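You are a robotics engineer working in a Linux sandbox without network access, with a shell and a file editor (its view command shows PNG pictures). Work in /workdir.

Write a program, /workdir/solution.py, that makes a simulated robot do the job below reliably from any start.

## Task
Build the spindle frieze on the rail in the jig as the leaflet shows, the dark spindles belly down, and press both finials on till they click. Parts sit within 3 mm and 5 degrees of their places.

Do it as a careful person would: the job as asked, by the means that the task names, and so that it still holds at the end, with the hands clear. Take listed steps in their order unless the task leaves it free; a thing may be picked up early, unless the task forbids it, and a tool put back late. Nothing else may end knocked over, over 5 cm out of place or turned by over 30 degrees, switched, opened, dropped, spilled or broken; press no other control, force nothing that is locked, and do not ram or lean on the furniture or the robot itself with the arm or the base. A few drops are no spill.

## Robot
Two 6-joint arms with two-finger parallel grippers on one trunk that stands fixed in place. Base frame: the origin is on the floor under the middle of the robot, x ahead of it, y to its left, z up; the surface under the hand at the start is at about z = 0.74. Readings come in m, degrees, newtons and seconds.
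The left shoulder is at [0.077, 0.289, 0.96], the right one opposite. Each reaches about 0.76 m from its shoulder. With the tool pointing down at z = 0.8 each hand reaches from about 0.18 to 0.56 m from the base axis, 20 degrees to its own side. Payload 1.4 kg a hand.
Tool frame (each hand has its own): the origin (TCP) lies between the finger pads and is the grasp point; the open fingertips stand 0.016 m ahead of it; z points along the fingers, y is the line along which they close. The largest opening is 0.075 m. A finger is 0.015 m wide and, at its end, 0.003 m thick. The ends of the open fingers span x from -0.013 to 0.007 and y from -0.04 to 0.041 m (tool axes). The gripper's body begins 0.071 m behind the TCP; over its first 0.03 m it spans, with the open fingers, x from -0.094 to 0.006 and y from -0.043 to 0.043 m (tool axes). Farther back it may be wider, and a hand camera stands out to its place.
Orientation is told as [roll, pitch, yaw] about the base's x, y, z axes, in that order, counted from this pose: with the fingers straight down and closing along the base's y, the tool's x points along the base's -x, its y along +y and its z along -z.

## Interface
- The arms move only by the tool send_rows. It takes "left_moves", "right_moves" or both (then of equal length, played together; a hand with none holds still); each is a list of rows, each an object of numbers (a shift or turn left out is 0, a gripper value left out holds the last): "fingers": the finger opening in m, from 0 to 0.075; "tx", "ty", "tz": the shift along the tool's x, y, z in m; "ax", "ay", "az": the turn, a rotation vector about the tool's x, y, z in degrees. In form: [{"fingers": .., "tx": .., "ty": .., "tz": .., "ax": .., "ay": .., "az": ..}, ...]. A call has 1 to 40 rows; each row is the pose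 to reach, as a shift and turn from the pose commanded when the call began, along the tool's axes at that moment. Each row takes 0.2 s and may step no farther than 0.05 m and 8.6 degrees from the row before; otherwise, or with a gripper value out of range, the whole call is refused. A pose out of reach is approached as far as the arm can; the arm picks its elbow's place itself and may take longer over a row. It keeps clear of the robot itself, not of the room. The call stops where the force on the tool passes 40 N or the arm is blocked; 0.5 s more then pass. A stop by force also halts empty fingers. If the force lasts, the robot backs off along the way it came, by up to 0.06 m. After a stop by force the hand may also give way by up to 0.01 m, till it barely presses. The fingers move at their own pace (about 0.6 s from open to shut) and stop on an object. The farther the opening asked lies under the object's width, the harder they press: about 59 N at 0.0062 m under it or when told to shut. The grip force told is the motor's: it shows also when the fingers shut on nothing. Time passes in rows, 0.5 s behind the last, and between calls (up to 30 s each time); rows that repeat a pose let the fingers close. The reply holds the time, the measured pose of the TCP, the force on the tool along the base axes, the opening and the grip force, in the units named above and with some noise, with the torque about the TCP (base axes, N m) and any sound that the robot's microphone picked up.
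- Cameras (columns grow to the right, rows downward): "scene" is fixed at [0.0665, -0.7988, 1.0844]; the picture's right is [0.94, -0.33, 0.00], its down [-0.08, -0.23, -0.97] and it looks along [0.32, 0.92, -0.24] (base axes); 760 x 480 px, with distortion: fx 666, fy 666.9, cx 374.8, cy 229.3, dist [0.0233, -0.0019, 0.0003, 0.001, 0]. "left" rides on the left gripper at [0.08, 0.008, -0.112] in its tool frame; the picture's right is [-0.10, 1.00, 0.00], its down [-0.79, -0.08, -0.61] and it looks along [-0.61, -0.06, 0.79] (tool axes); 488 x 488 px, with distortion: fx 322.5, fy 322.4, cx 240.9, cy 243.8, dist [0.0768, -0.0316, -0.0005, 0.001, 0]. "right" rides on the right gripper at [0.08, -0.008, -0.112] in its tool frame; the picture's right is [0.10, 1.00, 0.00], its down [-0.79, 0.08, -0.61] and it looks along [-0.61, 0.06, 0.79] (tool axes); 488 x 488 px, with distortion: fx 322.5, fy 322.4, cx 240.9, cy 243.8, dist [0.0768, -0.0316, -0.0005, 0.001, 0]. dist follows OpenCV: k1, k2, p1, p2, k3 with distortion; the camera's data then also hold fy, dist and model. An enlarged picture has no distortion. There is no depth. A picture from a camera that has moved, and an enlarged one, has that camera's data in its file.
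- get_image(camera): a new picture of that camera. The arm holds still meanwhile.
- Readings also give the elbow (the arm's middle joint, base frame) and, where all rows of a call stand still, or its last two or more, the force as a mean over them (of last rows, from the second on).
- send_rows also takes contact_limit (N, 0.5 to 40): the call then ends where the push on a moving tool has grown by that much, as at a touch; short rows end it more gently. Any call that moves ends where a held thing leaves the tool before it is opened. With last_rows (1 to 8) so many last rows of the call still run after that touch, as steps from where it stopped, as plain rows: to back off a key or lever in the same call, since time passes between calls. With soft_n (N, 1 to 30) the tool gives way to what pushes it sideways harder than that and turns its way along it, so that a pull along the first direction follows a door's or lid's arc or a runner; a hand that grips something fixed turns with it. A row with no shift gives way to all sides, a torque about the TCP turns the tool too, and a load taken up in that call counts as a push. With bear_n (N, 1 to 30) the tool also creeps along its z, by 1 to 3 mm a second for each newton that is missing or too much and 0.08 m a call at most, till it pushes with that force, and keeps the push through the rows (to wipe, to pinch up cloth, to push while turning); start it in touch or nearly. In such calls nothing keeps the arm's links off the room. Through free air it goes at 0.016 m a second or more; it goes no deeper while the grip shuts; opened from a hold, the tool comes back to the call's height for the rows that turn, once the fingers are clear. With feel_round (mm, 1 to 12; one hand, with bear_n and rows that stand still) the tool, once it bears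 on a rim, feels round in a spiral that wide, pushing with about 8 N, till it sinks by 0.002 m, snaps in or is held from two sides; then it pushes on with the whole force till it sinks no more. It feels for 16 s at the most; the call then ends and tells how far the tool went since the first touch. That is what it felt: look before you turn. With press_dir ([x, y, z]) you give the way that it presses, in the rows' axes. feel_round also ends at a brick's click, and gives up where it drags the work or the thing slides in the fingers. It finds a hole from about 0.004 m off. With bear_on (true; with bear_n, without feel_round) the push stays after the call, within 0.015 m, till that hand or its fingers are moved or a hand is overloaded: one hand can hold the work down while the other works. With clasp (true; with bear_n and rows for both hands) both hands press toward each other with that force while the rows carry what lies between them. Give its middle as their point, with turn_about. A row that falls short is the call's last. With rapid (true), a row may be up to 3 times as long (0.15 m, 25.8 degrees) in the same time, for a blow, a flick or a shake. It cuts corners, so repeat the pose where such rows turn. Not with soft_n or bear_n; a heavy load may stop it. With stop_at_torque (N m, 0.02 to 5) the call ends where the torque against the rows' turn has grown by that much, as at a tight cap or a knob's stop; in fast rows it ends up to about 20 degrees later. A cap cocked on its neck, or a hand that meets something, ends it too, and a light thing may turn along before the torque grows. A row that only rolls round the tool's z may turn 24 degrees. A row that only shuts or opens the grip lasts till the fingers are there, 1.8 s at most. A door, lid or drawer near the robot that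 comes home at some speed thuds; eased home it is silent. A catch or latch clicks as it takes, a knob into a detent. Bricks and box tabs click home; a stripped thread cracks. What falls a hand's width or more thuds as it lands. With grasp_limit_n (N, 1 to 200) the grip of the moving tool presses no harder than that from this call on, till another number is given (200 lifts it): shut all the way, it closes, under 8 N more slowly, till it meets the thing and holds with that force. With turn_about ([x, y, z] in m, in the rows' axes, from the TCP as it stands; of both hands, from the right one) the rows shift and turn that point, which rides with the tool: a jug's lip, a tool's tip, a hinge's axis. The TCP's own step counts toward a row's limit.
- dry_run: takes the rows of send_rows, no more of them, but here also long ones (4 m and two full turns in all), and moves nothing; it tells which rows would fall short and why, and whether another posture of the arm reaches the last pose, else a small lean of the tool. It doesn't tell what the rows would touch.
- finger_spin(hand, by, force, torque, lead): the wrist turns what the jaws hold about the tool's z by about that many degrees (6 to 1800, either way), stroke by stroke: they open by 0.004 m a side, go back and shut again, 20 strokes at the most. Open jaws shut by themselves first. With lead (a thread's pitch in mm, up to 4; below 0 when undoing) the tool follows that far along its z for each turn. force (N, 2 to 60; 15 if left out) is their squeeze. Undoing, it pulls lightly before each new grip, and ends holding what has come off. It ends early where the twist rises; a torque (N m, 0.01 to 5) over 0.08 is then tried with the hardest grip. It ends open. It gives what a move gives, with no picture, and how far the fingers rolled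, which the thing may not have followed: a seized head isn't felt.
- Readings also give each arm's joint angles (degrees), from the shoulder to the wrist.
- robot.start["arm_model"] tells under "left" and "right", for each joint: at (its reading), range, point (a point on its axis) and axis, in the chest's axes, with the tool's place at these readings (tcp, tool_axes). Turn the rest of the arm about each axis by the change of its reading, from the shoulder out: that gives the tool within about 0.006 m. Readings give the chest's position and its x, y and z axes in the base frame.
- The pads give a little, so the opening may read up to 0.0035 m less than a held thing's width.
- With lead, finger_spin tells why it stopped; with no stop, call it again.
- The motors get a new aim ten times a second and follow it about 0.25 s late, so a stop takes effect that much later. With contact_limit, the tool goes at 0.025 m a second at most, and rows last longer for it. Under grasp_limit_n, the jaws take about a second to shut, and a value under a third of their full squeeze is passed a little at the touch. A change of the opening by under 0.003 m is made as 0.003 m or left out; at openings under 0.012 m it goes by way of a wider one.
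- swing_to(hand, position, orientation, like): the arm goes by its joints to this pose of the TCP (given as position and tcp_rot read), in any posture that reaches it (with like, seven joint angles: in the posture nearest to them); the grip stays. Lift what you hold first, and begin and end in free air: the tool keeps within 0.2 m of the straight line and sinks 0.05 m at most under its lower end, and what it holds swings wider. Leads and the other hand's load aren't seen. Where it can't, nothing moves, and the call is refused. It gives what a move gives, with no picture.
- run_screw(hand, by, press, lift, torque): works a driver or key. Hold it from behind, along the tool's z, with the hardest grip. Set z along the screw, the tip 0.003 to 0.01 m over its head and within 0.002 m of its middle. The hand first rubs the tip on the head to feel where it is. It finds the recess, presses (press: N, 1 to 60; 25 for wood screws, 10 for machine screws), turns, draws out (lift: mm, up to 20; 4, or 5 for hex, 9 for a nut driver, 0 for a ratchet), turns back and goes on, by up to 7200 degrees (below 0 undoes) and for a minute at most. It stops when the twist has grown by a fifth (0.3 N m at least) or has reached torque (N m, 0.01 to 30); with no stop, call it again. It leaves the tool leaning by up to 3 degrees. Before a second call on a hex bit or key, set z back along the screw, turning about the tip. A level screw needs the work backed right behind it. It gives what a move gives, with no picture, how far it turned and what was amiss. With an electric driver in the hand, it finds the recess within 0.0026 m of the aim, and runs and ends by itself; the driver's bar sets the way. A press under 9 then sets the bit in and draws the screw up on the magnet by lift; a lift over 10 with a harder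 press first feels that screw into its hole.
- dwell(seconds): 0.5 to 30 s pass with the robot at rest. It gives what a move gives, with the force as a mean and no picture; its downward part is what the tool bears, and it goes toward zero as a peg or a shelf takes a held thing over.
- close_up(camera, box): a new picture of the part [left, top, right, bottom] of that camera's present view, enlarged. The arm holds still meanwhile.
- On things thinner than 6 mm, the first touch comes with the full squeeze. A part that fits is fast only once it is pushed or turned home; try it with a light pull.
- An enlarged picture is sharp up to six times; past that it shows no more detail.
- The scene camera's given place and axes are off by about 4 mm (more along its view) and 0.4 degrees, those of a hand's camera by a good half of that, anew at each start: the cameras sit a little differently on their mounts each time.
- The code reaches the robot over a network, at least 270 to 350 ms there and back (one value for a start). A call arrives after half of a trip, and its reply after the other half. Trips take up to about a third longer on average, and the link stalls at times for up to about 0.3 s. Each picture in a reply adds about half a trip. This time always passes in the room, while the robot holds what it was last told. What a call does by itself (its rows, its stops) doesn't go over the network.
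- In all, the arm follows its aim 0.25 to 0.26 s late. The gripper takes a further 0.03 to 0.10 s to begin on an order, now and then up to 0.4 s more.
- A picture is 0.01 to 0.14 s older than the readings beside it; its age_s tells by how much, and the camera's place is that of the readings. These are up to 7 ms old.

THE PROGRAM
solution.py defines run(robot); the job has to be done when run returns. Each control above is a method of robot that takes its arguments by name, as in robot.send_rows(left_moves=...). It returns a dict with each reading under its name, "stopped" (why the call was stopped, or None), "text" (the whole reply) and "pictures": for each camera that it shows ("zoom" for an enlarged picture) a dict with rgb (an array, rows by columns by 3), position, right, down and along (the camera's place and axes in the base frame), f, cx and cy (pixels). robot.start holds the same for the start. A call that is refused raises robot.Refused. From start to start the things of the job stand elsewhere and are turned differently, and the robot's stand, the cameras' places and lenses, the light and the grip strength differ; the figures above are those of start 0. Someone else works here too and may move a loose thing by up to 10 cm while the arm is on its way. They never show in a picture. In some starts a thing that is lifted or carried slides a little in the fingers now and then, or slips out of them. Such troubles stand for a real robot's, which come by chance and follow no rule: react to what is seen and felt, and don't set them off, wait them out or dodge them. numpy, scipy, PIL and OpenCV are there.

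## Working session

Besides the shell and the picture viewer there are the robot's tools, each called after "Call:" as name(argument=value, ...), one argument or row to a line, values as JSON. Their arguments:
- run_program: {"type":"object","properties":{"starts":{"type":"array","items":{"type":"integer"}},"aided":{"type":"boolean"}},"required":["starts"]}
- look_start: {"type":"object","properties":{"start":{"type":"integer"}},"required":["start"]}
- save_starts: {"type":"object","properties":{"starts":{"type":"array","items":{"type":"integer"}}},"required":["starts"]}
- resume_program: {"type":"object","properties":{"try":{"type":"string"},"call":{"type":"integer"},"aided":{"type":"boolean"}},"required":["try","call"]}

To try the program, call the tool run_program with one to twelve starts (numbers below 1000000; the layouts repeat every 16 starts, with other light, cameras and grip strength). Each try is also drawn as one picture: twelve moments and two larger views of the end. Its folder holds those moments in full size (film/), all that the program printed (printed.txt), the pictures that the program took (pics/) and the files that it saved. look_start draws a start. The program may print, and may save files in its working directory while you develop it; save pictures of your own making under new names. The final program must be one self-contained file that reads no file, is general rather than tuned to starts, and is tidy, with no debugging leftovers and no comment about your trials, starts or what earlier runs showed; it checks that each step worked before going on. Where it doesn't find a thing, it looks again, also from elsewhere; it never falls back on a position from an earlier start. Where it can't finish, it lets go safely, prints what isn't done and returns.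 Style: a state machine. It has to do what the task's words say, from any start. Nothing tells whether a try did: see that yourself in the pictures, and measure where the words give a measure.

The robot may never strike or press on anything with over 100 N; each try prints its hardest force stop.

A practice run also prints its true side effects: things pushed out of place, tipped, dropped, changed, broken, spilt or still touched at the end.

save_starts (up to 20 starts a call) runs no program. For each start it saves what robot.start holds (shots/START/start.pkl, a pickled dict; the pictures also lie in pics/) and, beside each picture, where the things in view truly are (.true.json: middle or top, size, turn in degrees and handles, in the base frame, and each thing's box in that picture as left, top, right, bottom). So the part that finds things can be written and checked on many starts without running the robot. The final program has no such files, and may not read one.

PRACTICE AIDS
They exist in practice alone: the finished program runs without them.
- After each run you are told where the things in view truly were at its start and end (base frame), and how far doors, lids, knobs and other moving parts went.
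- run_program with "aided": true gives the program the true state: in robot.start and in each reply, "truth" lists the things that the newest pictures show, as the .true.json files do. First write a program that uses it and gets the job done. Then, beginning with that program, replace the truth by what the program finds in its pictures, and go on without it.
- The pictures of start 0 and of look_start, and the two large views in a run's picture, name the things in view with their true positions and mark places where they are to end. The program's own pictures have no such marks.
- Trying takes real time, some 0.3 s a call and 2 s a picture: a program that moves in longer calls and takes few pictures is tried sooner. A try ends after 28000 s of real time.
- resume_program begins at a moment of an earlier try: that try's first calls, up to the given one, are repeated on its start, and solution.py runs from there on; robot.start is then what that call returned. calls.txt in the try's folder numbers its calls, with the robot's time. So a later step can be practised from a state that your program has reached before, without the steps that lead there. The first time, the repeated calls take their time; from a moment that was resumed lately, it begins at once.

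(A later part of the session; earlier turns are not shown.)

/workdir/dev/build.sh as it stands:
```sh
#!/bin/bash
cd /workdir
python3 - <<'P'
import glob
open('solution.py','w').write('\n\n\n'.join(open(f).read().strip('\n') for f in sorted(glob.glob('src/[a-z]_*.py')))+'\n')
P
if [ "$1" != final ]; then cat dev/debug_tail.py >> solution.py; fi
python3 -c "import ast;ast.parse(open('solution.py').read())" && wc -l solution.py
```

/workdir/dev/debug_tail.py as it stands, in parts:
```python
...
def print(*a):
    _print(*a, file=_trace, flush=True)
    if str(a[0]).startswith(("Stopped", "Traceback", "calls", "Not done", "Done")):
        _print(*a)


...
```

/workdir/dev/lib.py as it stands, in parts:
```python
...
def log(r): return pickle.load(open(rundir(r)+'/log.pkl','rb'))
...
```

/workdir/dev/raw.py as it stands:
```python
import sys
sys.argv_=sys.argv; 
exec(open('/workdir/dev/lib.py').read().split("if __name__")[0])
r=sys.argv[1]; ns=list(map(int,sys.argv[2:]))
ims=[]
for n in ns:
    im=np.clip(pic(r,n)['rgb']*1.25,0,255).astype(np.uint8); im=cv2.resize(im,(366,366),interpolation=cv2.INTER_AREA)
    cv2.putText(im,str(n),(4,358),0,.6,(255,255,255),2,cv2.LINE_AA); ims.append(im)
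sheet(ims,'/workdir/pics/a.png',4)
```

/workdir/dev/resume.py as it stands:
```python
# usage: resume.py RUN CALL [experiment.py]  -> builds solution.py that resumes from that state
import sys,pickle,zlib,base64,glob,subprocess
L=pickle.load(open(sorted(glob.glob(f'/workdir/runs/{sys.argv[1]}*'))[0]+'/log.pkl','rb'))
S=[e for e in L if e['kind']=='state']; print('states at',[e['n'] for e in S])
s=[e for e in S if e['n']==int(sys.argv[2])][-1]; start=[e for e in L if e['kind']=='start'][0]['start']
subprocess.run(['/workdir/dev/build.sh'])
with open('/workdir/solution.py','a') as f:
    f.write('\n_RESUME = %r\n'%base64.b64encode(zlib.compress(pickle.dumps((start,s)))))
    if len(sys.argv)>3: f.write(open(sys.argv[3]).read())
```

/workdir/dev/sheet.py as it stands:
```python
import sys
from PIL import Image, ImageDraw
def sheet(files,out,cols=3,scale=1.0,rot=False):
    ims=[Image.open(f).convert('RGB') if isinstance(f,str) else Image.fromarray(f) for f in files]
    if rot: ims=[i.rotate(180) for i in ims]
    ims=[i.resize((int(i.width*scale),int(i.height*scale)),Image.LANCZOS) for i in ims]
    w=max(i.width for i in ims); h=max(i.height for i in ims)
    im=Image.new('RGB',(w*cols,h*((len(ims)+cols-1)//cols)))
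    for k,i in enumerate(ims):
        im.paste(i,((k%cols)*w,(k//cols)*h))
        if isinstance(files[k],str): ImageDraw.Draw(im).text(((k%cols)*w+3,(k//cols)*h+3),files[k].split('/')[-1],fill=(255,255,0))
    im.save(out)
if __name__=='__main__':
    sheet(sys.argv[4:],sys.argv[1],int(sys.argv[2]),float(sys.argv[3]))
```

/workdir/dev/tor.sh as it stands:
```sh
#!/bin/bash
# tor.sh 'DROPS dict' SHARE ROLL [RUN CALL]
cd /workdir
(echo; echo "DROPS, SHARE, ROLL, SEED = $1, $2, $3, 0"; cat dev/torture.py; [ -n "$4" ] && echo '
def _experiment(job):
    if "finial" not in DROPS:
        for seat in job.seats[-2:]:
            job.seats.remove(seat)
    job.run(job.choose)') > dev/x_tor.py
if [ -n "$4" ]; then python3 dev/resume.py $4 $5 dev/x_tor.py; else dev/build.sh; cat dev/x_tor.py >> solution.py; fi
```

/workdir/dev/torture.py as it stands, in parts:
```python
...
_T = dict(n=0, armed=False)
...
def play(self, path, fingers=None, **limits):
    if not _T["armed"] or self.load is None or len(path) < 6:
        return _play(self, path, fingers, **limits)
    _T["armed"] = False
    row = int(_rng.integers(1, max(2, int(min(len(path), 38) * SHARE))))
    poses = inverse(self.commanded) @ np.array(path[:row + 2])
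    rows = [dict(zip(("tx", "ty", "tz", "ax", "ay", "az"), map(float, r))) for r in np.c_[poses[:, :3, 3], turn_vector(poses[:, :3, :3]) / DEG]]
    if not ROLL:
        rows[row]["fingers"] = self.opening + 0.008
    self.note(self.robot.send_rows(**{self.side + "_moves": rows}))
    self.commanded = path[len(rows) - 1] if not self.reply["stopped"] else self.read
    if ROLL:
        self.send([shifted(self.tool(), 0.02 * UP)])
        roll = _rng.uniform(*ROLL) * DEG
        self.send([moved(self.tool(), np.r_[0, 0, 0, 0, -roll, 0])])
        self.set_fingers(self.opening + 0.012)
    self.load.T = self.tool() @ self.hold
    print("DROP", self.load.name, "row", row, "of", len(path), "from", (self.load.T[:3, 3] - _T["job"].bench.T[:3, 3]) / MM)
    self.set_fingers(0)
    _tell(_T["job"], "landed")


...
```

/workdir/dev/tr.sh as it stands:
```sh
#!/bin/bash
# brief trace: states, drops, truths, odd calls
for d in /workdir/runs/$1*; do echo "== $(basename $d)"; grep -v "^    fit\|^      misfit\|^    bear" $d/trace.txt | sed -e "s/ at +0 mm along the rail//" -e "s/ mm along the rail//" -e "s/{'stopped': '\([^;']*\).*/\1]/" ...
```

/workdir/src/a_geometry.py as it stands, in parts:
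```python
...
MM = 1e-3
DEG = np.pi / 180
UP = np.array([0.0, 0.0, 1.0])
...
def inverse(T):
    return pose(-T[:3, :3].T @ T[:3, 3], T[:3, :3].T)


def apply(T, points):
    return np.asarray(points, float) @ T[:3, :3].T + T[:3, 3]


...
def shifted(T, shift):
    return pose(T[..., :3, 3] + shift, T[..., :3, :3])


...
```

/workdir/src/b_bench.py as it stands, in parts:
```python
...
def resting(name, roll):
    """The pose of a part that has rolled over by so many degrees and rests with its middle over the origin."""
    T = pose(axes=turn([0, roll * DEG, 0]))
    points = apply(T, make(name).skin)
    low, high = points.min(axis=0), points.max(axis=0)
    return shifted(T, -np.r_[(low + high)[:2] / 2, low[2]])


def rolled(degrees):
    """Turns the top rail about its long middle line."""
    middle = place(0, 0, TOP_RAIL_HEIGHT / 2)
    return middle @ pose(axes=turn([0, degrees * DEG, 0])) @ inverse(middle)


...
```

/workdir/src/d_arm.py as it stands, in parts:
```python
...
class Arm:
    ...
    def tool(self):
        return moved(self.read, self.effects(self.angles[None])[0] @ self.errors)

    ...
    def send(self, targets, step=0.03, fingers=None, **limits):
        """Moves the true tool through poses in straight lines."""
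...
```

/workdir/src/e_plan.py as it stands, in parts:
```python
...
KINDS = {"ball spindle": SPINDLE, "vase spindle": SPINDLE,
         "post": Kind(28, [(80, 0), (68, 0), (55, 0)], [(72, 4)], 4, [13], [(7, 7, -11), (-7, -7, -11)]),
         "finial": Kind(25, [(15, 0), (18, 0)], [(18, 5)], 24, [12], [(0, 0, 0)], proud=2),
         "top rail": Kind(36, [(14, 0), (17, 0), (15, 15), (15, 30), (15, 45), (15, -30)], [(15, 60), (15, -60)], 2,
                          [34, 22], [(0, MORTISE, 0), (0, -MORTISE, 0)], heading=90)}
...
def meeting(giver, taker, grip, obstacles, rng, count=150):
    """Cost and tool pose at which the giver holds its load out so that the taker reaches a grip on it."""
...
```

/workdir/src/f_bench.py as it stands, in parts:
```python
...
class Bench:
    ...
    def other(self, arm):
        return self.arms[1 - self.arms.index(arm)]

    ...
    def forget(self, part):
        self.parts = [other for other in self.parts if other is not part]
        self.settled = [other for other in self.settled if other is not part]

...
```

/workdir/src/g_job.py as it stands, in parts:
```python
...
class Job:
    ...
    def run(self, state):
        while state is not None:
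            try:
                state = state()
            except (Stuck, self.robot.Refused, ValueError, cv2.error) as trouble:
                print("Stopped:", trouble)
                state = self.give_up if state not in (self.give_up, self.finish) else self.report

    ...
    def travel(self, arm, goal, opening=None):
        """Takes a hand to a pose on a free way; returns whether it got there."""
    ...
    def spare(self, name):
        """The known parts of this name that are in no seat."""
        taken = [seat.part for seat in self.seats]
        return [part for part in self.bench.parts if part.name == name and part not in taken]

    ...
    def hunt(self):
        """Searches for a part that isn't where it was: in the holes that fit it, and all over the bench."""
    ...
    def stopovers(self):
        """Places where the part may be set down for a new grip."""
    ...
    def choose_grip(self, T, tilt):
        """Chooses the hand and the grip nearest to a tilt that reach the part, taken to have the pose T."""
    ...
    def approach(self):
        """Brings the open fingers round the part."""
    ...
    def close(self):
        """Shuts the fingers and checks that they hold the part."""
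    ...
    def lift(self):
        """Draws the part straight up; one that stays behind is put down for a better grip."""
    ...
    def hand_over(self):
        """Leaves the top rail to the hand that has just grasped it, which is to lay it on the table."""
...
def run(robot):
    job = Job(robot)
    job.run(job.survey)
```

```bash
cd /workdir && sed -n 1,45p runs/026_start4108/trace.txt | cut -c1-200; grep -A12 "^APPROACH 230" runs/023_start4108/trace.txt | cut -c1-200
```

```text
CHOOSE 230 
APPROACH 230 top rail at +0 mm along the rail | left tilt 15 heading -85
    fit 233 l top rail [1.0] moved [-0.7 -0.6  0.2 -0.  -0.   0.1] err [ 0.2 -0.7  0.2]
    fit 235 l top rail [1.0] moved [-0.4  0.   0.3 -0.1  0.   0.1] err [-0.2 -0.7  0.4]
    fit 237 l top rail [1.0] moved [-0.1  0.1  0.3 -0.   0.   0. ] err [-0.3 -0.6  0.7]
    fit 239 l top rail [1.0] moved [ 0. -0. -0. -0. -0. -0.] err [-0.3 -0.6  0.7]
    fit 241 l top rail [1.0] moved [ 0.   0.   0.1 -0.   0.  -0. ] err [-0.3 -0.6  0.8]
    fit 243 l top rail [1.0] moved [-0.   0.   0.1  0.   0.   0. ] err [-0.3 -0.6  0.9]
CHOOSE 246 
APPROACH 246 top rail at +0 mm along the rail | left tilt 15 heading -84
    fit 248 l top rail [1.0] moved [ 0.2  2.4 -0.2  0.  -0.  -0. ] err [-0.2  1.9  0.6]
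    fit 250 l top rail [1.0] moved [-0.5 -0.   0.   0.   0.   0. ] err [-0.7  1.8  0.7]
CLOSE 250 
LIFT 251 width 35.5
    fit 253 l top rail [1.0, 1.0] moved [-0.7 -0.  -0.4  0.1 -0.  -0. ] err [-1.1  2.2  0.3]
CARRY 253 
DROP top rail row 1 of 16 from [-84.8  27.4 111.5]
TRUTH landed [([-59.0, 25.0, 17.0], -90.0, 82)]
DROPPED 259 
MISSING 261 
HUNT 261 
CHOOSE 265 
INSPECT 265 
    fit 267 l ball spindle [0.91, 0.87] moved [ 0.2 -0.2  0.2 -0.1 -0.2  0. ] err [ 0.1 -0.1  0.2]
      misfit 0.3 up 0.2 lean 0.2
    fit 267 l ball spindle [0.97, 0.96] moved [-0.2  0.1  0.5 -0.1 -0.1 -0. ] err [-0.3  0.2  0.5]
      misfit 0.2 up 0.5 lean 0.2
    fit 267 l ball spindle [0.0, 0.0] moved [0. 0. 0. 0. 0. 0.] err [0. 0. 0.]
    fit 267 l vase spindle [0.86, 0.86] moved [ 0.3 -0.3 -0.8 -0.1  0.1 -0. ] err [ 0.4 -0.3 -0.8]
      misfit 0.5 up -0.8 lean 0.1
    fit 267 l vase spindle [0.79, 0.79] moved [ 0.1  0.  -0.4  0.2  0.1  0. ] err [ 0.1 -0.1 -0.4]
      misfit 0.1 up -0.4 lean 0.2
    fit 267 l post [0.0, 0.0] moved [0. 0. 0. 0. 0. 0.] err [0. 0. 0.]
    fit 267 l post [0.62, 0.64] moved [0. 0. 0. 0. 0. 0.] err [0. 0. 0.]
    fit 269 l ball spindle [0.93, 0.91] moved [ 0.2 -0.1  0.1 -0.2  0.1 -0. ] err [0.3 0.1 0.1]
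      misfit 0.2 up 0.1 lean 0.2
    fit 269 l post [0.87, 0.86] moved [ 0.2 -0.1 -0.3 -0.   0.   0.1] err [ 0.2 -0.1 -0.3]
      misfit 0.2 up -0.3 lean 0.1
    fit 269 l post [0.62, 0.62] moved [0. 0. 0. 0. 0. 0.] err [0. 0. 0.]
    fit 272 r post [0.93, 0.94] moved [-0.   0.5 -0.5  0.2  0.  -0. ] err [ 0.   0.3 -0.5]
      misfit 0.6 up -0.5 lean 0.2
CHOOSE 272 
Stopped: no hand can get at the top rail
GIVE_UP 272 
FINISH 272 
APPROACH 230 top rail at +0 mm along the rail | left tilt 15 heading -85
    fit 233 l top rail [1.0] moved [-0.7  0.1  0.2 -0.1 -0.   0.1] err [ 0.1 -0.   0.2]
    fit 235 l top rail [1.0] moved [-0.5  0.   0.3 -0.   0.   0.1] err [-0.4  0.   0.5]
    fit 237 l top rail [1.0] moved [-0.   0.1  0.3  0.   0.   0. ] err [-0.4  0.1  0.8]
    fit 239 l top rail [1.0] moved [-0.1 -0.   0.  -0.1 -0.   0. ] err [-0.5  0.1  0.8]
CLOSE 239 
LIFT 240 width 35.5
    fit 242 l top rail [1.0, 1.0] moved [-1.2 -0.1 -0.3  0.1 -0.   0. ] err [0.1 0.3 0.6]
CARRY 242 
ALIGN 243 
    fit 246 r top rail [0.97, 0.95] moved [-0.3  0.1 -3.2  0.2  0.5  0.3] err [ 0.9  0.4 -0.7]
      misfit 2.3 up 4.6 lean 0.8
    fit 248 r top rail [0.95, 0.96] moved [-0.2  0.4 -0.5  0.1  0.   0.1] err [ 0.2  0.1 -0.8]
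```

```bash
cd /workdir/dev && python3 - <<'EOF'
s=open('torture.py').read()
s=s.replace('''        self.send([shifted(self.tool(), 0.02 * UP)])
''','''        at = apply(inverse(_T["job"].bench.T), self.tool()[:3, 3])
        self.send([shifted(self.tool(), np.array([-0.135 - at[0], 0, 0.06 - at[2]]))])
''')
open('torture.py','w').write(s)
EOF
./tor.sh '{"top rail":3}' 0.15 '(50,65)' 023 230
```

```text
1935 solution.py
states at [17, 37, 55, 79, 105, 131, 152, 187, 214, 222, 230, 267, 283, 305, 319, 340, 360, 368]
```

Call:
resume_program(
  try="023_start4108",
  call=230,
  aided=true,
)

```text
start 4108: the program ran to its end; ended at 729 s after 147 calls; force stops 0; side effects: none; picture: runs/027_start4108/film.png
truly, at the start (base frame, m): top rail middle [0.277, 0.127, 0.751], turned -85.0 degrees; ball spindle middle [0.345, 0.365, 0.81], turned -90.0 degrees; vase spindle middle [0.29, 0.365, 0.81], turned -90.0 degrees; ball spindle middle [0.4, 0.365, 0.81], turned -90.0 degrees; vase spindle middle [0.455, 0.365, 0.81], turned -90.0 degrees; ball spindle middle [0.51, 0.365, 0.81], turned -90.0 degrees; end post middle [0.435, -0.175, 0.82], turned -90.0 degrees; acorn finial middle [0.321, -0.168, 0.778], turned -102.0 degrees; acorn finial middle [0.37, -0.17, 0.778], turned -81.0 degrees; bottom rail middle [0.41, 0.095, 0.763], turned -90.0 degrees; brass lever middle [0.288, -0.415, 0.755], turned -90.0 degrees
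truly, at the end (base frame, m): top rail middle [0.41, 0.095, 0.885], turned -90.0 degrees; ball spindle middle [0.41, -0.009, 0.824], turned -150.0 degrees; vase spindle middle [0.41, 0.043, 0.824], turned -150.0 degrees; ball spindle middle [0.41, 0.095, 0.824], turned -135.0 degrees; vase spindle middle [0.41, 0.147, 0.824], turned -121.0 degrees; ball spindle middle [0.41, 0.199, 0.824], turned -105.0 degrees; end post middle [0.41, 0.251, 0.834], turned -1.0 degrees; end post middle [0.41, -0.061, 0.834], turned 0.0 degrees; acorn finial middle [0.321, -0.168, 0.778], turned -102.0 degrees; acorn finial middle [0.37, -0.17, 0.778], turned -81.0 degrees; brass lever middle [0.288, -0.415, 0.755], turned -90.0 degrees; steel lever middle [0.345, -0.415, 0.755], turned -90.0 degrees; copper lever middle [0.401, -0.415, 0.755], turned -90.0 degrees; dead bolt middle [0.475, -0.394, 0.748], turned -90.0 degrees; latch bolt middle [0.535, -0.4, 0.747], turned -90.0 degrees; bottom rail middle [0.41, 0.095, 0.763], turned -90.0 degrees
Done: the frieze is built.
calls 377 real 185 cpu 56
```

```bash
cd /workdir && dev/tr.sh 027
```

```text
== 027_start4108
CHOOSE 230;APPROACH 230 top rail | left tilt 15 heading -85;CLOSE 241;LIFT 242 width 35.5;CARRY 244
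DROP top rail row 1 of 16 from [-119.7   21.9   44.6];TRUTH landed [([-120.0, 21.0, 11.0], -86.0, 0)];DROPPED 250;MISSING 252;HUNT 252;CHOOSE 254;INSPECT 254;CHOOSE 261;APPROACH 261 top rail | left tilt 15 heading -86;CLOSE 274;LIFT 275 width 35.5;CARRY 277
DROP top rail row 1 of 15 from [-119.7   20.5   43.6];TRUTH landed [([-120.0, 20.0, 11.0], -90.0, 0)];DROPPED 283;MISSING 285;HUNT 285;CHOOSE 287;INSPECT 287;CHOOSE 294;APPROACH 294 top rail | left tilt 15 heading -90;CLOSE 307;LIFT 308 width 35.5;CARRY 310
DROP top rail row 1 of 15 from [-121.9   10.5   40.9];TRUTH landed [([-120.0, 11.0, 11.0], -90.0, 0)];DROPPED 316;MISSING 318;HUNT 318;CHOOSE 320;INSPECT 320;CHOOSE 327;APPROACH 327 top rail | left tilt 15 heading -90;CLOSE 338;LIFT 339 width 35.5;CARRY 341;ALIGN 342;LOWER 354;RELEASE 360;CHECK 362;CHOOSE 368;INSPECT 368;CHOOSE 376;FINISH 376;Done: the frieze is built.;calls 377 real 185 cpu 56;
```

```bash
cd /workdir/dev && python3 - <<'EOF'
from lib import *
L=log('027')
U=np.r_[[MM]*3,[DEG]*3]
cams={e['n']:e for e in L if e['kind']=='camera'}
for e in L:
    if e['kind']=='call' and 261<e['n']<275 and e['name']=='send_rows':
        r=e['kw']['left_moves'][-1]; print(e['n'],'row',np.array([r[k] for k in('tx','ty','tz')])/MM,np.array([r[k] for k in('ax','ay','az')]),'F',e['reply']['left_force'],e['reply']['left_joint angles'])
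    if e['kind']=='locate' and 261<e['n']<275:
        c=cams[e['n']]; tool=c['T']@inverse(c['mount']); print('    ',e['n'],'tool in rail',(inverse(e['T'])@tool)[:3,3]/MM)
EOF
sed -i 's/0.06 - at\[2\]/0.085 - at[2]/; s/-0.135 - at/-0.125 - at/' torture.py; ./tor.sh '{"top rail":3}' 0.15 '(68,78)' 023 230
```

```text
1935 solution.py
states at [17, 37, 55, 79, 105, 131, 152, 187, 214, 222, 230, 267, 283, 305, 319, 340, 360, 368]Traceback (most recent call last):
  File "<stdin>", line 7, in <module>
KeyError: 'left_moves'
```

Call:
resume_program(
  try="023_start4108",
  call=230,
  aided=true,
)

```text
start 4108: the program ran to its end; ended at 816 s after 196 calls; force stops 0; side effects: none; picture: runs/028_start4108/film.png
truly, at the start (base frame, m): top rail middle [0.277, 0.127, 0.751], turned -85.0 degrees; ball spindle middle [0.345, 0.365, 0.81], turned -90.0 degrees; vase spindle middle [0.29, 0.365, 0.81], turned -90.0 degrees; ball spindle middle [0.4, 0.365, 0.81], turned -90.0 degrees; vase spindle middle [0.455, 0.365, 0.81], turned -90.0 degrees; ball spindle middle [0.51, 0.365, 0.81], turned -90.0 degrees; end post middle [0.435, -0.175, 0.82], turned -90.0 degrees; acorn finial middle [0.321, -0.168, 0.778], turned -102.0 degrees; acorn finial middle [0.37, -0.17, 0.778], turned -81.0 degrees; bottom rail middle [0.41, 0.095, 0.763], turned -90.0 degrees; brass lever middle [0.288, -0.415, 0.755], turned -90.0 degrees
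truly, at the end (base frame, m): top rail middle [0.41, 0.095, 0.885], turned -90.0 degrees; ball spindle middle [0.41, -0.009, 0.824], turned -150.0 degrees; vase spindle middle [0.41, 0.043, 0.824], turned -150.0 degrees; ball spindle middle [0.41, 0.095, 0.824], turned -135.0 degrees; vase spindle middle [0.41, 0.147, 0.824], turned -121.0 degrees; ball spindle middle [0.41, 0.199, 0.824], turned -105.0 degrees; end post middle [0.41, 0.251, 0.834], turned 0.0 degrees; end post middle [0.41, -0.061, 0.834], turned 0.0 degrees; acorn finial middle [0.321, -0.168, 0.778], turned -102.0 degrees; acorn finial middle [0.37, -0.17, 0.778], turned -81.0 degrees; brass lever middle [0.288, -0.415, 0.755], turned -90.0 degrees; steel lever middle [0.345, -0.415, 0.755], turned -90.0 degrees; copper lever middle [0.401, -0.415, 0.755], turned -90.0 degrees; dead bolt middle [0.475, -0.394, 0.748], turned -90.0 degrees; latch bolt middle [0.535, -0.4, 0.747], turned -90.0 degrees; bottom rail middle [0.41, 0.095, 0.763], turned -90.0 degrees
Done: the frieze is built.
calls 426 real 220 cpu 60
```

```bash
cd /workdir && dev/tr.sh 028
```

```text
== 028_start4108
CHOOSE 230;APPROACH 230 top rail | left tilt 15 heading -85;CLOSE 241;LIFT 242 width 35.5;CARRY 244
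DROP top rail row 1 of 16 from [-106.8   20.9   70.9];TRUTH landed [([-99.0, 19.0, 11.0], -95.0, 0)];DROPPED 250;MISSING 252;HUNT 252;CHOOSE 254;INSPECT 254;CHOOSE 258;APPROACH 258 top rail | left tilt 15 heading -94;CLOSE 262;LIFT 263 width 35.5;CARRY 265;   [call 268: stopped in row 13 (left hand): the held thing left the tool]
DROP top rail row 1 of 14 from [-107.1   14.9   72.8];TRUTH landed [([-90.0, 16.0, 11.0], -93.0, 0)];DROPPED 271;MISSING 273;HUNT 273;CHOOSE 275;INSPECT 275;CHOOSE 282;APPROACH 282 top rail | left tilt 15 heading -92;CLOSE 293;LIFT 294 width 35.5;CARRY 296
DROP top rail row 1 of 15 from [-109.2   11.3   68.7];TRUTH landed [([-102.0, 11.0, 11.0], -94.0, 0)];DROPPED 302;MISSING 304;HUNT 304;CHOOSE 306;INSPECT 306;CHOOSE 313;APPROACH 313 top rail | left tilt 15 heading -94;CHOOSE 329;APPROACH 329 top rail | left tilt 15 heading -94;CLOSE 335;LIFT 336 width 35.5;CARRY 338;   [call 339: stopped in row 9 (left hand): the held thing left the tool];DROPPED 339;MISSING 341;HUNT 341;CHOOSE 343;INSPECT 343;CHOOSE 350;APPROACH 350 top rail | left tilt 15 heading -89;CLOSE 361;LIFT 362 width 35.5;   [call 363: stopped in row 6 (left hand): the held thing left the tool];DROPPED 363;MISSING 365;HUNT 365;CHOOSE 367;INSPECT 367;CHOOSE 374;APPROACH 374 top rail | left tilt 25 heading -89;CLOSE 385;LIFT 386 width 35.5;CARRY 388;ALIGN 389;LOWER 403;RELEASE 409;CHECK 411;CHOOSE 417;INSPECT 417;CHOOSE 425;FINISH 425;Done: the frieze is built.;calls 426 real 220 cpu 60;
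```

```bash
cd /workdir/dev && cat > flip.py <<'EOF'

def _flip(job, roll):
    """practice only: turns the rail the wrong way with the hand-over"""
    kind, bench = KINDS["top rail"], job.bench
    job.seat = job.seats[7]
    job.part = part = job.spare("top rail")[0]
    usual, kind.usual = kind.usual, kind.rescue
    job.choose_grip(part.T, 0)
    kind.usual = usual
    assert job.approach() == job.close or job.approach() == job.close
    assert job.close() == job.lift
    assert job.lift() == job.carry
    giver = job.arm
    taker = bench.other(giver)
    obstacles = [body for body in bench.obstacles(giver) if body.name != "hand"]
    grips = np.concatenate([rolled(r) @ kind.rescue.poses[kind.rescue.tilts == 0].reshape(-1, 4, 4) for r in ((180,) if roll == 180 else (90, -90))])
    taker.opening, keep = taker.opening, taker.opening
    options = [(*meeting(giver, taker, grip, obstacles, job.rng), grip) for grip in grips]
    print("options", [round(o[0]) if np.isfinite(o[0]) else None for o in options])
    cost, tool, grip = min(options, key=lambda option: option[0])
    assert job.travel(giver, tool)
    job.arm, job.grip = taker, grip
    print("meeting at", tool[:3, 3] / MM, tool[:3, 2] * 10, part.T[:3, 1] * 10)
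    assert job.approach() == job.close
    job.robot.get_image(camera="scene")
    assert job.close() == job.hand_over
    job.hand_over()
    flat = min(job.stopovers(), key=lambda T: abs(T[1, 3]))
    r = max((180, 82, -82), key=lambda r: -(resting("top rail", r) @ job.grip)[2, 2])
    job.origin = flat @ resting("top rail", r)
    state = job.take_back
    while state != job.check and state != job.missing:
        state = state()
    r = job.robot.get_image(camera="scene")
    print("TRUTH", [t for t in r["truth"] if t["name"] == "top rail"], "meant", job.goal[:3, 2])
    job.last_seen["top rail"] = part.T[:3, 3]
    bench.forget(part)
    job.seat.tries, job.inspected = 0, True


def _experiment(job):
    for seat in job.seats[-2:]:
        job.seats.remove(seat)
    if not job.spare("top rail"):
        job.seat = job.seats[7]
        job.hunt()
    _flip(job, FLIP)
    job.run(job.choose)
EOF
cat > flip.sh <<'EOF'
#!/bin/bash
cd /workdir; (echo; echo "FLIP = $1"; cat dev/flip.py) > dev/x_flip.py; python3 dev/resume.py $2 $3 dev/x_flip.py | tail -1
EOF
chmod +x flip.sh; cd ..; for r in runs/020_start*; do echo $r $(grep "^APPROACH.*top rail" $r/trace.txt | head -1 | cut -d' ' -f2,11-); done; dev/flip.sh 180 020_start72 $(grep "^APPROACH.*top rail" runs/020_start72/trace.txt | head -1 | cut -d' ' -f2)
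```

```text
runs/020_start72 199 | left tilt 15 heading -85
runs/020_start73 193 | left tilt 15 heading -88
runs/020_start74 174 | left tilt 15 heading -81
runs/020_start75 197 | left tilt 0 heading -79
runs/020_start76 232 | left tilt 15 heading -85
runs/020_start77 220 | right tilt 15 heading 76
runs/020_start78 211 | left tilt 30 heading -91
runs/020_start79 181 | right tilt 35 heading 81
runs/020_start80 190 | left tilt 15 heading -85
runs/020_start81 193 | left tilt 25 heading -91
runs/020_start82 210 | right tilt 35 heading 80
runs/020_start83 217 | right tilt 35 heading 82
states at [17, 37, 63, 87, 109, 129, 152, 173, 194, 199, 241, 260, 273, 296, 309, 317]
```

Call:
resume_program(
  try="020_start72",
  call=199,
  aided=true,
)

```text
start 72: the program ran to its end; ended at 781 s after 166 calls; force stops 0; side effects: none; picture: runs/029_start72/film.png
truly, at the start (base frame, m): top rail middle [0.317, 0.104, 0.751], turned -85.0 degrees; ball spindle middle [0.395, 0.365, 0.81], turned -90.0 degrees; vase spindle middle [0.34, 0.365, 0.81], turned -90.0 degrees; ball spindle middle [0.45, 0.365, 0.81], turned -90.0 degrees; vase spindle middle [0.505, 0.365, 0.81], turned -90.0 degrees; ball spindle middle [0.56, 0.365, 0.81], turned -90.0 degrees; end post middle [0.485, -0.175, 0.82], turned -90.0 degrees; end post middle [0.55, -0.175, 0.82], turned -90.0 degrees; acorn finial middle [0.366, -0.179, 0.778], turned -100.0 degrees; acorn finial middle [0.44, -0.172, 0.778], turned -96.0 degrees; brass lever middle [0.338, -0.415, 0.755], turned -90.0 degrees; steel lever middle [0.395, -0.415, 0.755], turned -90.0 degrees; copper lever middle [0.451, -0.415, 0.755], turned -90.0 degrees; cross screwdriver middle [0.33, -0.635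, 0.755], turned 90.0 degrees; dead bolt middle [0.525, -0.394, 0.748], turned -90.0 degrees; latch bolt middle [0.585, -0.4, 0.747], turned -90.0 degrees
truly, at the end (base frame, m): top rail middle [0.46, 0.095, 0.885], turned -90.0 degrees; ball spindle middle [0.46, -0.009, 0.824], turned -150.0 degrees; vase spindle middle [0.46, 0.043, 0.824], turned -150.0 degrees; ball spindle middle [0.46, 0.096, 0.824], turned -135.0 degrees; vase spindle middle [0.46, 0.147, 0.824], turned -120.0 degrees; ball spindle middle [0.46, 0.199, 0.824], turned -105.0 degrees; end post middle [0.46, 0.251, 0.834], turned 90.0 degrees; end post middle [0.46, -0.061, 0.834], turned 0.0 degrees; acorn finial middle [0.883, -0.301, 0.752], turned -125.0 degrees; acorn finial middle [0.534, -0.166, 0.772], turned -140.0 degrees; brass lever middle [0.338, -0.415, 0.755], turned -90.0 degrees; steel lever middle [0.395, -0.415, 0.755], turned -90.0 degrees; copper lever middle [0.451, -0.415, 0.755], turned -90.0 degrees; dead bolt middle [0.525, -0.394, 0.748], turned -90.0 degrees; cross screwdriver middle [0.33, -0.635, 0.755], turned 90.0 degrees; latch bolt middle [0.585, -0.4, 0.747], turned -90.0 degrees
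truly, parts that move: lift crank wheel turns from 0 (shut) to 2880 (open) degrees: -0 at the start, -0 to -0 on the way, -0 at the end
Done: the frieze is built.
calls 365 real 266 cpu 78
```

```bash
cd /workdir && cut -c1-170 runs/029*/trace.txt | grep -v "spindle\|post"| head -120
```

```text
APPROACH 199 top rail at +0 mm along the rail | left tilt 0 heading -85
    fit 201 l top rail [1.0] moved [-1.1  0.9  0.6 -0.1  0.   0.1] err [-0.5  1.5  0.5]
    fit 203 l top rail [1.0] moved [-0.4  0.1  0.5 -0.1  0.   0.1] err [-0.9  1.6  1. ]
    fit 205 l top rail [1.0] moved [-0.3  0.1  0.4  0.   0.   0. ] err [-1.2  1.6  1.4]
CLOSE 205 
LIFT 206 width 35.7
    fit 208 l top rail [1.0, 1.0] moved [-0.3 -0.1 -0.9 -0.1 -0.1  0.2] err [-0.8  1.5  1.7]
options [None, 16, 24, None]
meeting at [ 301.5   44.9 1107.9] [ 1.7 -9.8  0.6] [-6.  -1.5 -7.8]
APPROACH 209 top rail at +0 mm along the rail | right tilt 87 heading 98
   !! camera not placed, picture 211 0 0
    fit 211 r top rail [0.96] moved [ 0.2  0.6 -0.3  0.9  0.4  5. ] err [-0.6  0.2  0.8]
   !! camera not placed, picture 213 0 0
    fit 213 r top rail [0.84] moved [ 1.7 -2.2 -0.8  1.7  0.4  1.3] err [ 0.8 -2.1  0.4]
   !! camera not placed, picture 215 0 0
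    fit 215 r top rail [0.97] moved [ 2.4 -4.  -1.   0.6  0.3 -0.4] err [ 3.3 -6.1 -0.5]
   !! camera not placed, picture 217 0 0
    fit 217 r top rail [0.7] moved [ 0.5 -0.6 -0.2  1.   0.3  1. ] err [ 3.6 -6.8 -0.6]
CLOSE 218 
HAND_OVER 219 
   !! camera not placed, picture 222 0 0
    fit 222 r top rail [0.64, 0.72] moved [-0.5  1.9 -1.8  1.1  0.4 -0.9] err [ 2.3 -5.3 -1.3]
TAKE_BACK 222 
CARRY 223 
ALIGN 225 
    fit 228 l top rail [0.85, 0.83] moved [-2.2 -0.6 -5.  -1.1 -0.9 -0. ] err [-1.  -2.1  0.9]
      misfit 4.0 up 5.4 lean 1.6
    fit 230 l top rail [0.83, 0.86] moved [-0.2  1.2  0.2  0.2 -0.6 -0. ] err [-0.9 -1.2  0.2]
      misfit 0.2 up -0.9 lean 0.7
    fit 231 l top rail [0.84, 0.88] moved [-0.8 -2.   0.3 -0.3  0.1 -0.5] err [-1.7 -3.3  1.4]
      misfit 3.0 up 12.1 lean 0.8
    fit 233 l top rail [0.87, 0.86] moved [ 0.1 -0.1  0.  -0.1 -0.   0.1] err [-1.5 -3.   1.1]
      misfit 1.2 up 1.4 lean 0.5
    fit 235 l top rail [0.87, 0.81] moved [-0.1  0.2  0.2 -0.1 -0.1 -0. ] err [-1.4 -3.3  1.9]
      misfit 1.0 up -1.6 lean 0.6
LOWER 235 
    fit 237 l top rail [0.85, 0.89] moved [ 0.4  3.3 -1.   0.6 -0.3  0.6] err [-0.6  0.3  0.3]
      misfit 3.1 up 16.7 lean 0.9
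    fit 239 l top rail [0.9, 0.91] moved [ 1.2 -0.4 -0.2  0.1  0.1  0.1] err [0. 0. 1.]
      misfit 1.9 up 7.6 lean 0.3
    fit 241 l top rail [0.89, 0.91] moved [ 0.7 -1.2  0.1 -0.1 -0.2 -0.1] err [-0.  -0.3  0.2]
      misfit 1.4 up 0.5 lean 0.2
RELEASE 241 
TRUTH [{'name': 'top rail', 'centre': [0.345, 0.049, 0.751], 'size': [0.364, 0.036, 0.022], 'yaw': 90.0, 'tilt': 180, 'foot_top_z': [0.74, 0.762]}] meant [ 0.  0. -1.]
CHOOSE 244 
HUNT 244 
CHOOSE 251 
APPROACH 251 top rail at +0 mm along the rail | left tilt 0 heading -90
    fit 253 l top rail [0.82] moved [-0.7  0.4  0.1  0.1  0.1 -0.1] err [-0.9  0.2 -0. ]
    fit 255 l top rail [0.97] moved [-0.8  0.  -0.1  0.   0.1  0.2] err [-1.7  0.2 -0.1]
CLOSE 255 
LIFT 256 width 35.3
    fit 258 l top rail [1.0, 0.63] moved [-0.   0.  -0.8 -0.4  0.3  0.1] err [-1.9  0.3  1. ]
MEET 258 
   [call 259: {'stopped': 'stopped in row 14 (left hand): the held thing left the tool; the commanded pose is now the measured one', 'stopped in row 14 (left hand)': 'the
TAKE_BACK 259 
DROPPED 260 
MISSING 262 
HUNT 262 
CHOOSE 264 
INSPECT 264 
      misfit 0.5 up 0.1 lean 0.3
      misfit 0.5 up 0.0 lean 0.2
      misfit 0.5 up -0.7 lean 0.1
      misfit 1.2 up -3.4 lean 1.0
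      misfit 0.5 up -0.1 lean 0.4
      misfit 0.3 up 0.2 lean 0.0
      misfit 0.1 up -0.2 lean 0.1
CHOOSE 268 
APPROACH 268 top rail at +0 mm along the rail | right tilt 0 heading 75
    fit 271 r top rail [0.99] moved [ 1.3  0.9 -0.1 -0.   0.1 -0.1] err [ 0.2  0.5 -0.3]
    fit 273 r top rail [0.99] moved [-0.2  0.1  0.4  0.   0.1  0. ] err [-0.1  0.6  0.1]
CLOSE 273 
LIFT 274 width 35.3
    fit 276 r top rail [1.0, 1.0] moved [ 0.4 -0.1  0.2 -0.2  0.3 -0. ] err [-0.5 -0.1  0.8]
MEET 276 
APPROACH 277 top rail at +0 mm along the rail | left tilt 88 heading -86
    fit 279 l top rail [1.0] moved [-0.6  0.3  0.3 -0.5 -0.5  0.2] err [0.1 0.4 1.5]
    fit 281 l top rail [1.0] moved [-0.1 -1.4  0.   0.9  0.  -0.4] err [ 0.  -1.   1.7]
    fit 283 l top rail [0.97] moved [-0.2 -0.   0.1  0.3  0.  -0.1] err [-0.1 -1.   1.8]
CLOSE 283 
HAND_OVER 284 
    fit 287 l top rail [0.94, 0.97] moved [-0.2 -0.6  0.2  0.4 -0.1 -0.2] err [-0.7 -1.5  1.9]
TAKE_BACK 287 
CARRY 288 
ALIGN 290 
    fit 293 r top rail [0.9, 0.9] moved [ 1.   1.4  0.9 -0.8  0.6  0.1] err [ 0.4 -0.1 -0.3]
      misfit 2.5 up 12.6 lean 1.3
    fit 295 r top rail [0.96, 0.96] moved [-0.1  0.4 -0.2  0.   0.1 -0. ] err [ 0.3 -0.1 -0.2]
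      misfit 1.0 up 1.1 lean 0.3
    fit 297 r top rail [0.95, 0.94] moved [-0.1 -0.2 -0.2 -0.  -0.   0. ] err [ 0.6 -0.5 -0.9]
      misfit 0.8 up 0.5 lean 0.2
    fit 298 r top rail [0.95, 0.95] moved [-0.  -0.2  0.  -0.  -0.  -0. ] err [ 0.5  0.3 -0.9]
      misfit 0.8 up 12.4 lean 0.2
    fit 300 r top rail [0.97, 0.97] moved [0.2 0.2 0.3 0.1 0.2 0.1] err [ 0.4 -0.2 -0.8]
      misfit 0.7 up -1.6 lean 0.4
LOWER 300 
    fit 302 r top rail [0.97, 0.98] moved [ 0.1 -0.1 -0.1 -0.   0.  -0. ] err [ 0.3 -0.3 -0.7]
      misfit 1.0 up 17.0 lean 0.4
    fit 304 r top rail [0.97, 0.97] moved [-0.3  0.3  0.3  0.1 -0.1  0.1] err [-0.2  0.4 -0.7]
      misfit 1.4 up 9.4 lean 0.4
    fit 306 r top rail [0.97, 0.98] moved [-0.3 -0.5  0.   0.  -0.3 -0. ] err [ 0.7  0.2 -0.5]
      misfit 1.9 up -0.5 lean 0.3
RELEASE 306 
CHECK 308 
    fit 311 r top rail [1.0, 0.99] moved [ 0.3  0.3 -0.2  0.1  0.2  0. ] err [ 1.1  0.5 -0.7]
      misfit 1.5 up -0.9 lean 0.1
    fit 314 l top rail [1.0, 1.0] moved [-0.6 -1.   0.8  0.   0.1  0.1] err [ 0.5 -0.5  0.1]
      misfit 2.7 up 0.4 lean 0.2
    fit 317 r top rail [0.93, 0.94] moved [ 0.3  1.4 -0.5  0.1 -0.2 -0.1] err [ 0.8  0.9 -0.4]
      misfit 1.1 up -1.0 lean 0.2
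    fit 320 l top rail [0.99, 0.99] moved [ 0.1 -1.3  0.4 -0.3  0.2 -0. ] err [ 0.9 -0.4  0. ]
      misfit 2.4 up 0.2 lean 0.2
CHOOSE 320 
INSPECT 320 
      misfit 0.6 up 0.1 lean 0.2
      misfit 0.4 up -0.1 lean 0.1
      misfit 0.5 up -0.4 lean 0.1
      misfit 0.3 up -0.8 lean 0.2
      misfit 0.3 up 0.1 lean 0.3
```

```bash
cd /workdir && python3 dev/raw.py 029_start72 211 213 217 251 258 264 266 279; grep -o "call 259.*" runs/029*/trace.txt | cut -c1-400; cd dev; python3 t42.py 013 016 017 020 023 02[6-9] | grep "top rail"; python3 - <<'EOF'
from lib import *
L=log('029')
for e in L:
    if e['kind']=='camera' and 250<e['n']<270: print(e['n'],[(t['name'][:5],np.array(t['centre']),t.get('tilt')) for t in e['truth'] or [] if t['name'] in('top rail','acorn finial')])
    if e['kind']=='call' and e['n']==259: print(e['reply']['left_position'],e['reply']['left_tcp_rot'],e['reply']['left_force'],len(e['kw']['left_moves']))
EOF
```

```text
call 259: {'stopped': 'stopped in row 14 (left hand): the held thing left the tool; the commanded pose is now the measured one', 'stopped in row 14 (left hand)': 'the held thing left the tool; the commanded pose is now the measured one'}]
029_start72 top rail      calls +0..+2 t 0..2 d [-2.  0.  3.] (call 208)
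251 [('top r', array([0.34, 0.05, 0.75]), 180), ('acorn', array([ 0.37, -0.18,  0.78]), 0), ('acorn', array([ 0.44, -0.17,  0.78]), 0)]
253 [('top r', array([0.34, 0.05, 0.75]), 180), ('acorn', array([ 0.37, -0.18,  0.78]), 0), ('acorn', array([ 0.44, -0.17,  0.78]), 0)]
255 [('top r', array([0.34, 0.05, 0.75]), 180), ('acorn', array([ 0.37, -0.18,  0.78]), 0), ('acorn', array([ 0.44, -0.17,  0.78]), 0)]
258 [('top r', array([0.34, 0.05, 0.79]), 179), ('acorn', array([ 0.37, -0.18,  0.78]), 0), ('acorn', array([ 0.44, -0.17,  0.78]), 0)]
[0.333, 0.0284, 1.0136] [-20.4, -67.7, -69.7] [0.9, -0.9, 1.0] 20
264 [('top r', array([ 0.31, -0.06,  0.75]), 180), ('acorn', array([ 0.88, -0.3 ,  0.75]), 91), ('acorn', array([ 0.53, -0.17,  0.77]), 88)]
266 [('top r', array([ 0.31, -0.06,  0.75]), 180), ('acorn', array([ 0.88, -0.3 ,  0.75]), 91), ('acorn', array([ 0.53, -0.17,  0.77]), 88)]
268 [('top r', array([ 0.31, -0.06,  0.75]), 180), ('acorn', array([ 0.88, -0.3 ,  0.75]), 91), ('acorn', array([ 0.53, -0.17,  0.77]), 88)]
```

View /workdir/pics/a.png

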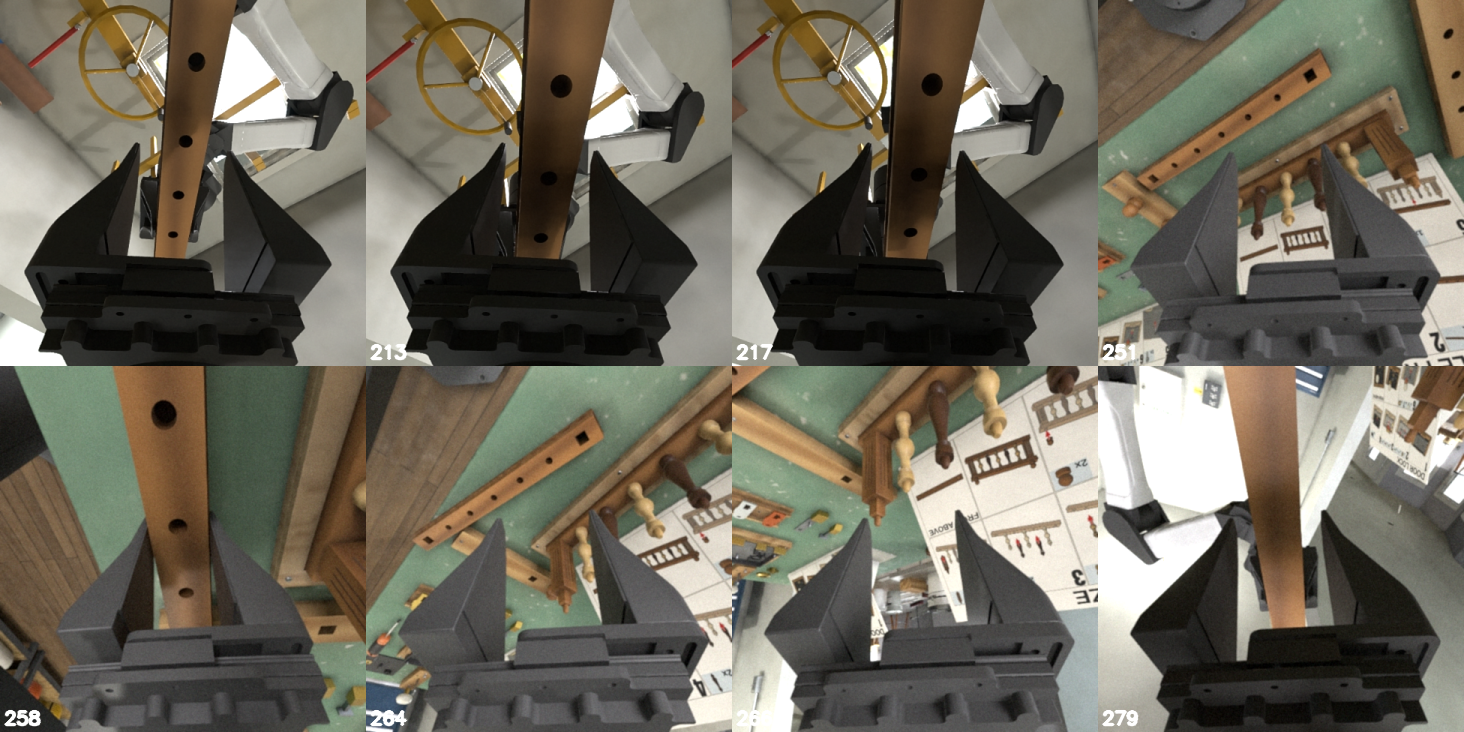

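```bash
cd /workdir && dev/flip.sh 90 020_start73 193
```

```text
states at [16, 50, 68, 92, 120, 148, 168, 188, 193, 229, 255, 270, 299, 312, 317]
```

Call:
resume_program(
  try="020_start73",
  call=193,
  aided=true,
)

```text
start 73: the program ran to its end; ended at 418 s after 29 calls; force stops 0; side effects: frieze head is still touched; picture: runs/030_start73/film.png
truly, at the start (base frame, m): top rail middle [0.236, -0.009, 0.751], turned -88.0 degrees; ball spindle middle [0.295, 0.215, 0.81], turned -90.0 degrees; vase spindle middle [0.24, 0.215, 0.81], turned -90.0 degrees; ball spindle middle [0.35, 0.215, 0.81], turned -90.0 degrees; vase spindle middle [0.405, 0.215, 0.81], turned -90.0 degrees; ball spindle middle [0.46, 0.215, 0.81], turned -90.0 degrees; end post middle [0.385, -0.325, 0.82], turned -90.0 degrees; end post middle [0.45, -0.325, 0.82], turned -90.0 degrees; acorn finial middle [0.244, -0.315, 0.778], turned -89.0 degrees; acorn finial middle [0.343, -0.337, 0.778], turned -90.0 degrees; bottom rail middle [0.36, -0.055, 0.763], turned -90.0 degrees; leaflet middle [0.686, -0.161, 0.873], turned -85.0 degrees; dead bolt middle [0.425, -0.544, 0.748], turned -90.0 degrees; latch bolt middle [0.485, -0.55, 0.747], turned -90.0 degrees
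truly, at the end (base frame, m): top rail middle [0.362, -0.021, 0.962], turned 15.0 degrees; ball spindle middle [0.36, -0.159, 0.824], turned -120.0 degrees; vase spindle middle [0.36, -0.107, 0.824], turned -90.0 degrees; ball spindle middle [0.36, -0.055, 0.824], turned -120.0 degrees; vase spindle middle [0.36, -0.003, 0.824], turned -120.0 degrees; ball spindle middle [0.359, 0.049, 0.824], turned -135.0 degrees; end post middle [0.36, 0.101, 0.834], turned 0.0 degrees; end post middle [0.36, -0.211, 0.834], turned 0.0 degrees; acorn finial middle [0.244, -0.315, 0.778], turned -89.0 degrees; acorn finial middle [0.343, -0.337, 0.778], turned -90.0 degrees; bottom rail middle [0.36, -0.055, 0.763], turned -90.0 degrees; lift crank wheel middle [0.23, 0.66, 1.017], turned to -0.0 degrees (shut 0.0, open 2880.0); leaflet middle [0.686, -0.161, 0.873], turned -85.0 degrees; lift brake lever middle [0.409, 0.715, 0.805], turned to -0.0 degrees (shut 0.0, open 25.0)
truly, parts that move: lift brake lever turns from 0 (shut) to 25 (open) degrees: -0 at the start, -0 to -0 on the way, -0 at the end; lift crank wheel turns from 0 (shut) to 2880 (open) degrees: -0 at the start, -0 to -0 on the way, -0 at the end
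Traceback (most recent call last):
  File "solution.py", line 1923, in run
    globals().get("_experiment", lambda job: job.run(job.choose))(job)
    ~~~~~~~~~~~~~~~~~~~~~~~~~~~~~~~~~~~~~~~~~~~~~~~~~~~~~~~~~~~~~^^^^^
  File "solution.py", line 1986, in _experiment
    _flip(job, FLIP)
    ~~~~~^^^^^^^^^^^
  File "solution.py", line 1972, in _flip
    state = state()
  File "solution.py", line 1905, in state
    return inner(self)
  File "solution.py", line 1603, in take_back
    raise Stuck(f"the {self.part.name} can't be put back")
<run_path>.Stuck: the top rail can't be put back

calls 222 real 43 cpu 8
```

```bash
cd /workdir && dev/tr.sh 030
```

```text
== 030_start73
APPROACH 193 top rail | left tilt 0 heading -88;CLOSE 203;LIFT 204 width 35.6;options [None, None, None, None, None, 10, 21, None];meeting at [ 389.9   -6.8 1020.1] [ 6.5 -6.9 -3.2] [-5.7 -1.4 -8.1];APPROACH 208 top rail | right tilt 61 heading 44;CLOSE 215;HAND_OVER 216;TAKE_BACK 219;CARRY 220;TAKE_BACK 221;Traceback (most recent call last):;  File "solution.py", line 1923, in run;    globals().get("_experiment", lambda job: job.run(job.choose))(job);    ~~~~~~~~~~~~~~~~~~~~~~~~~~~~~~~~~~~~~~~~~~~~~~~~~~~~~~~~~~~~~^^^^^;  File "solution.py", line 1986, in _experiment;    _flip(job, FLIP);    ~~~~~^^^^^^^^^^^;  File "solution.py", line 1972, in _flip;    state = state();  File "solution.py", line 1905, in state;    return inner(self);  File "solution.py", line 1603, in take_back;    raise Stuck(f"the {self.part.name} can't be put back");<run_path>.Stuck: the top rail can't be put back;;calls 222 real 43 cpu 8;
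```

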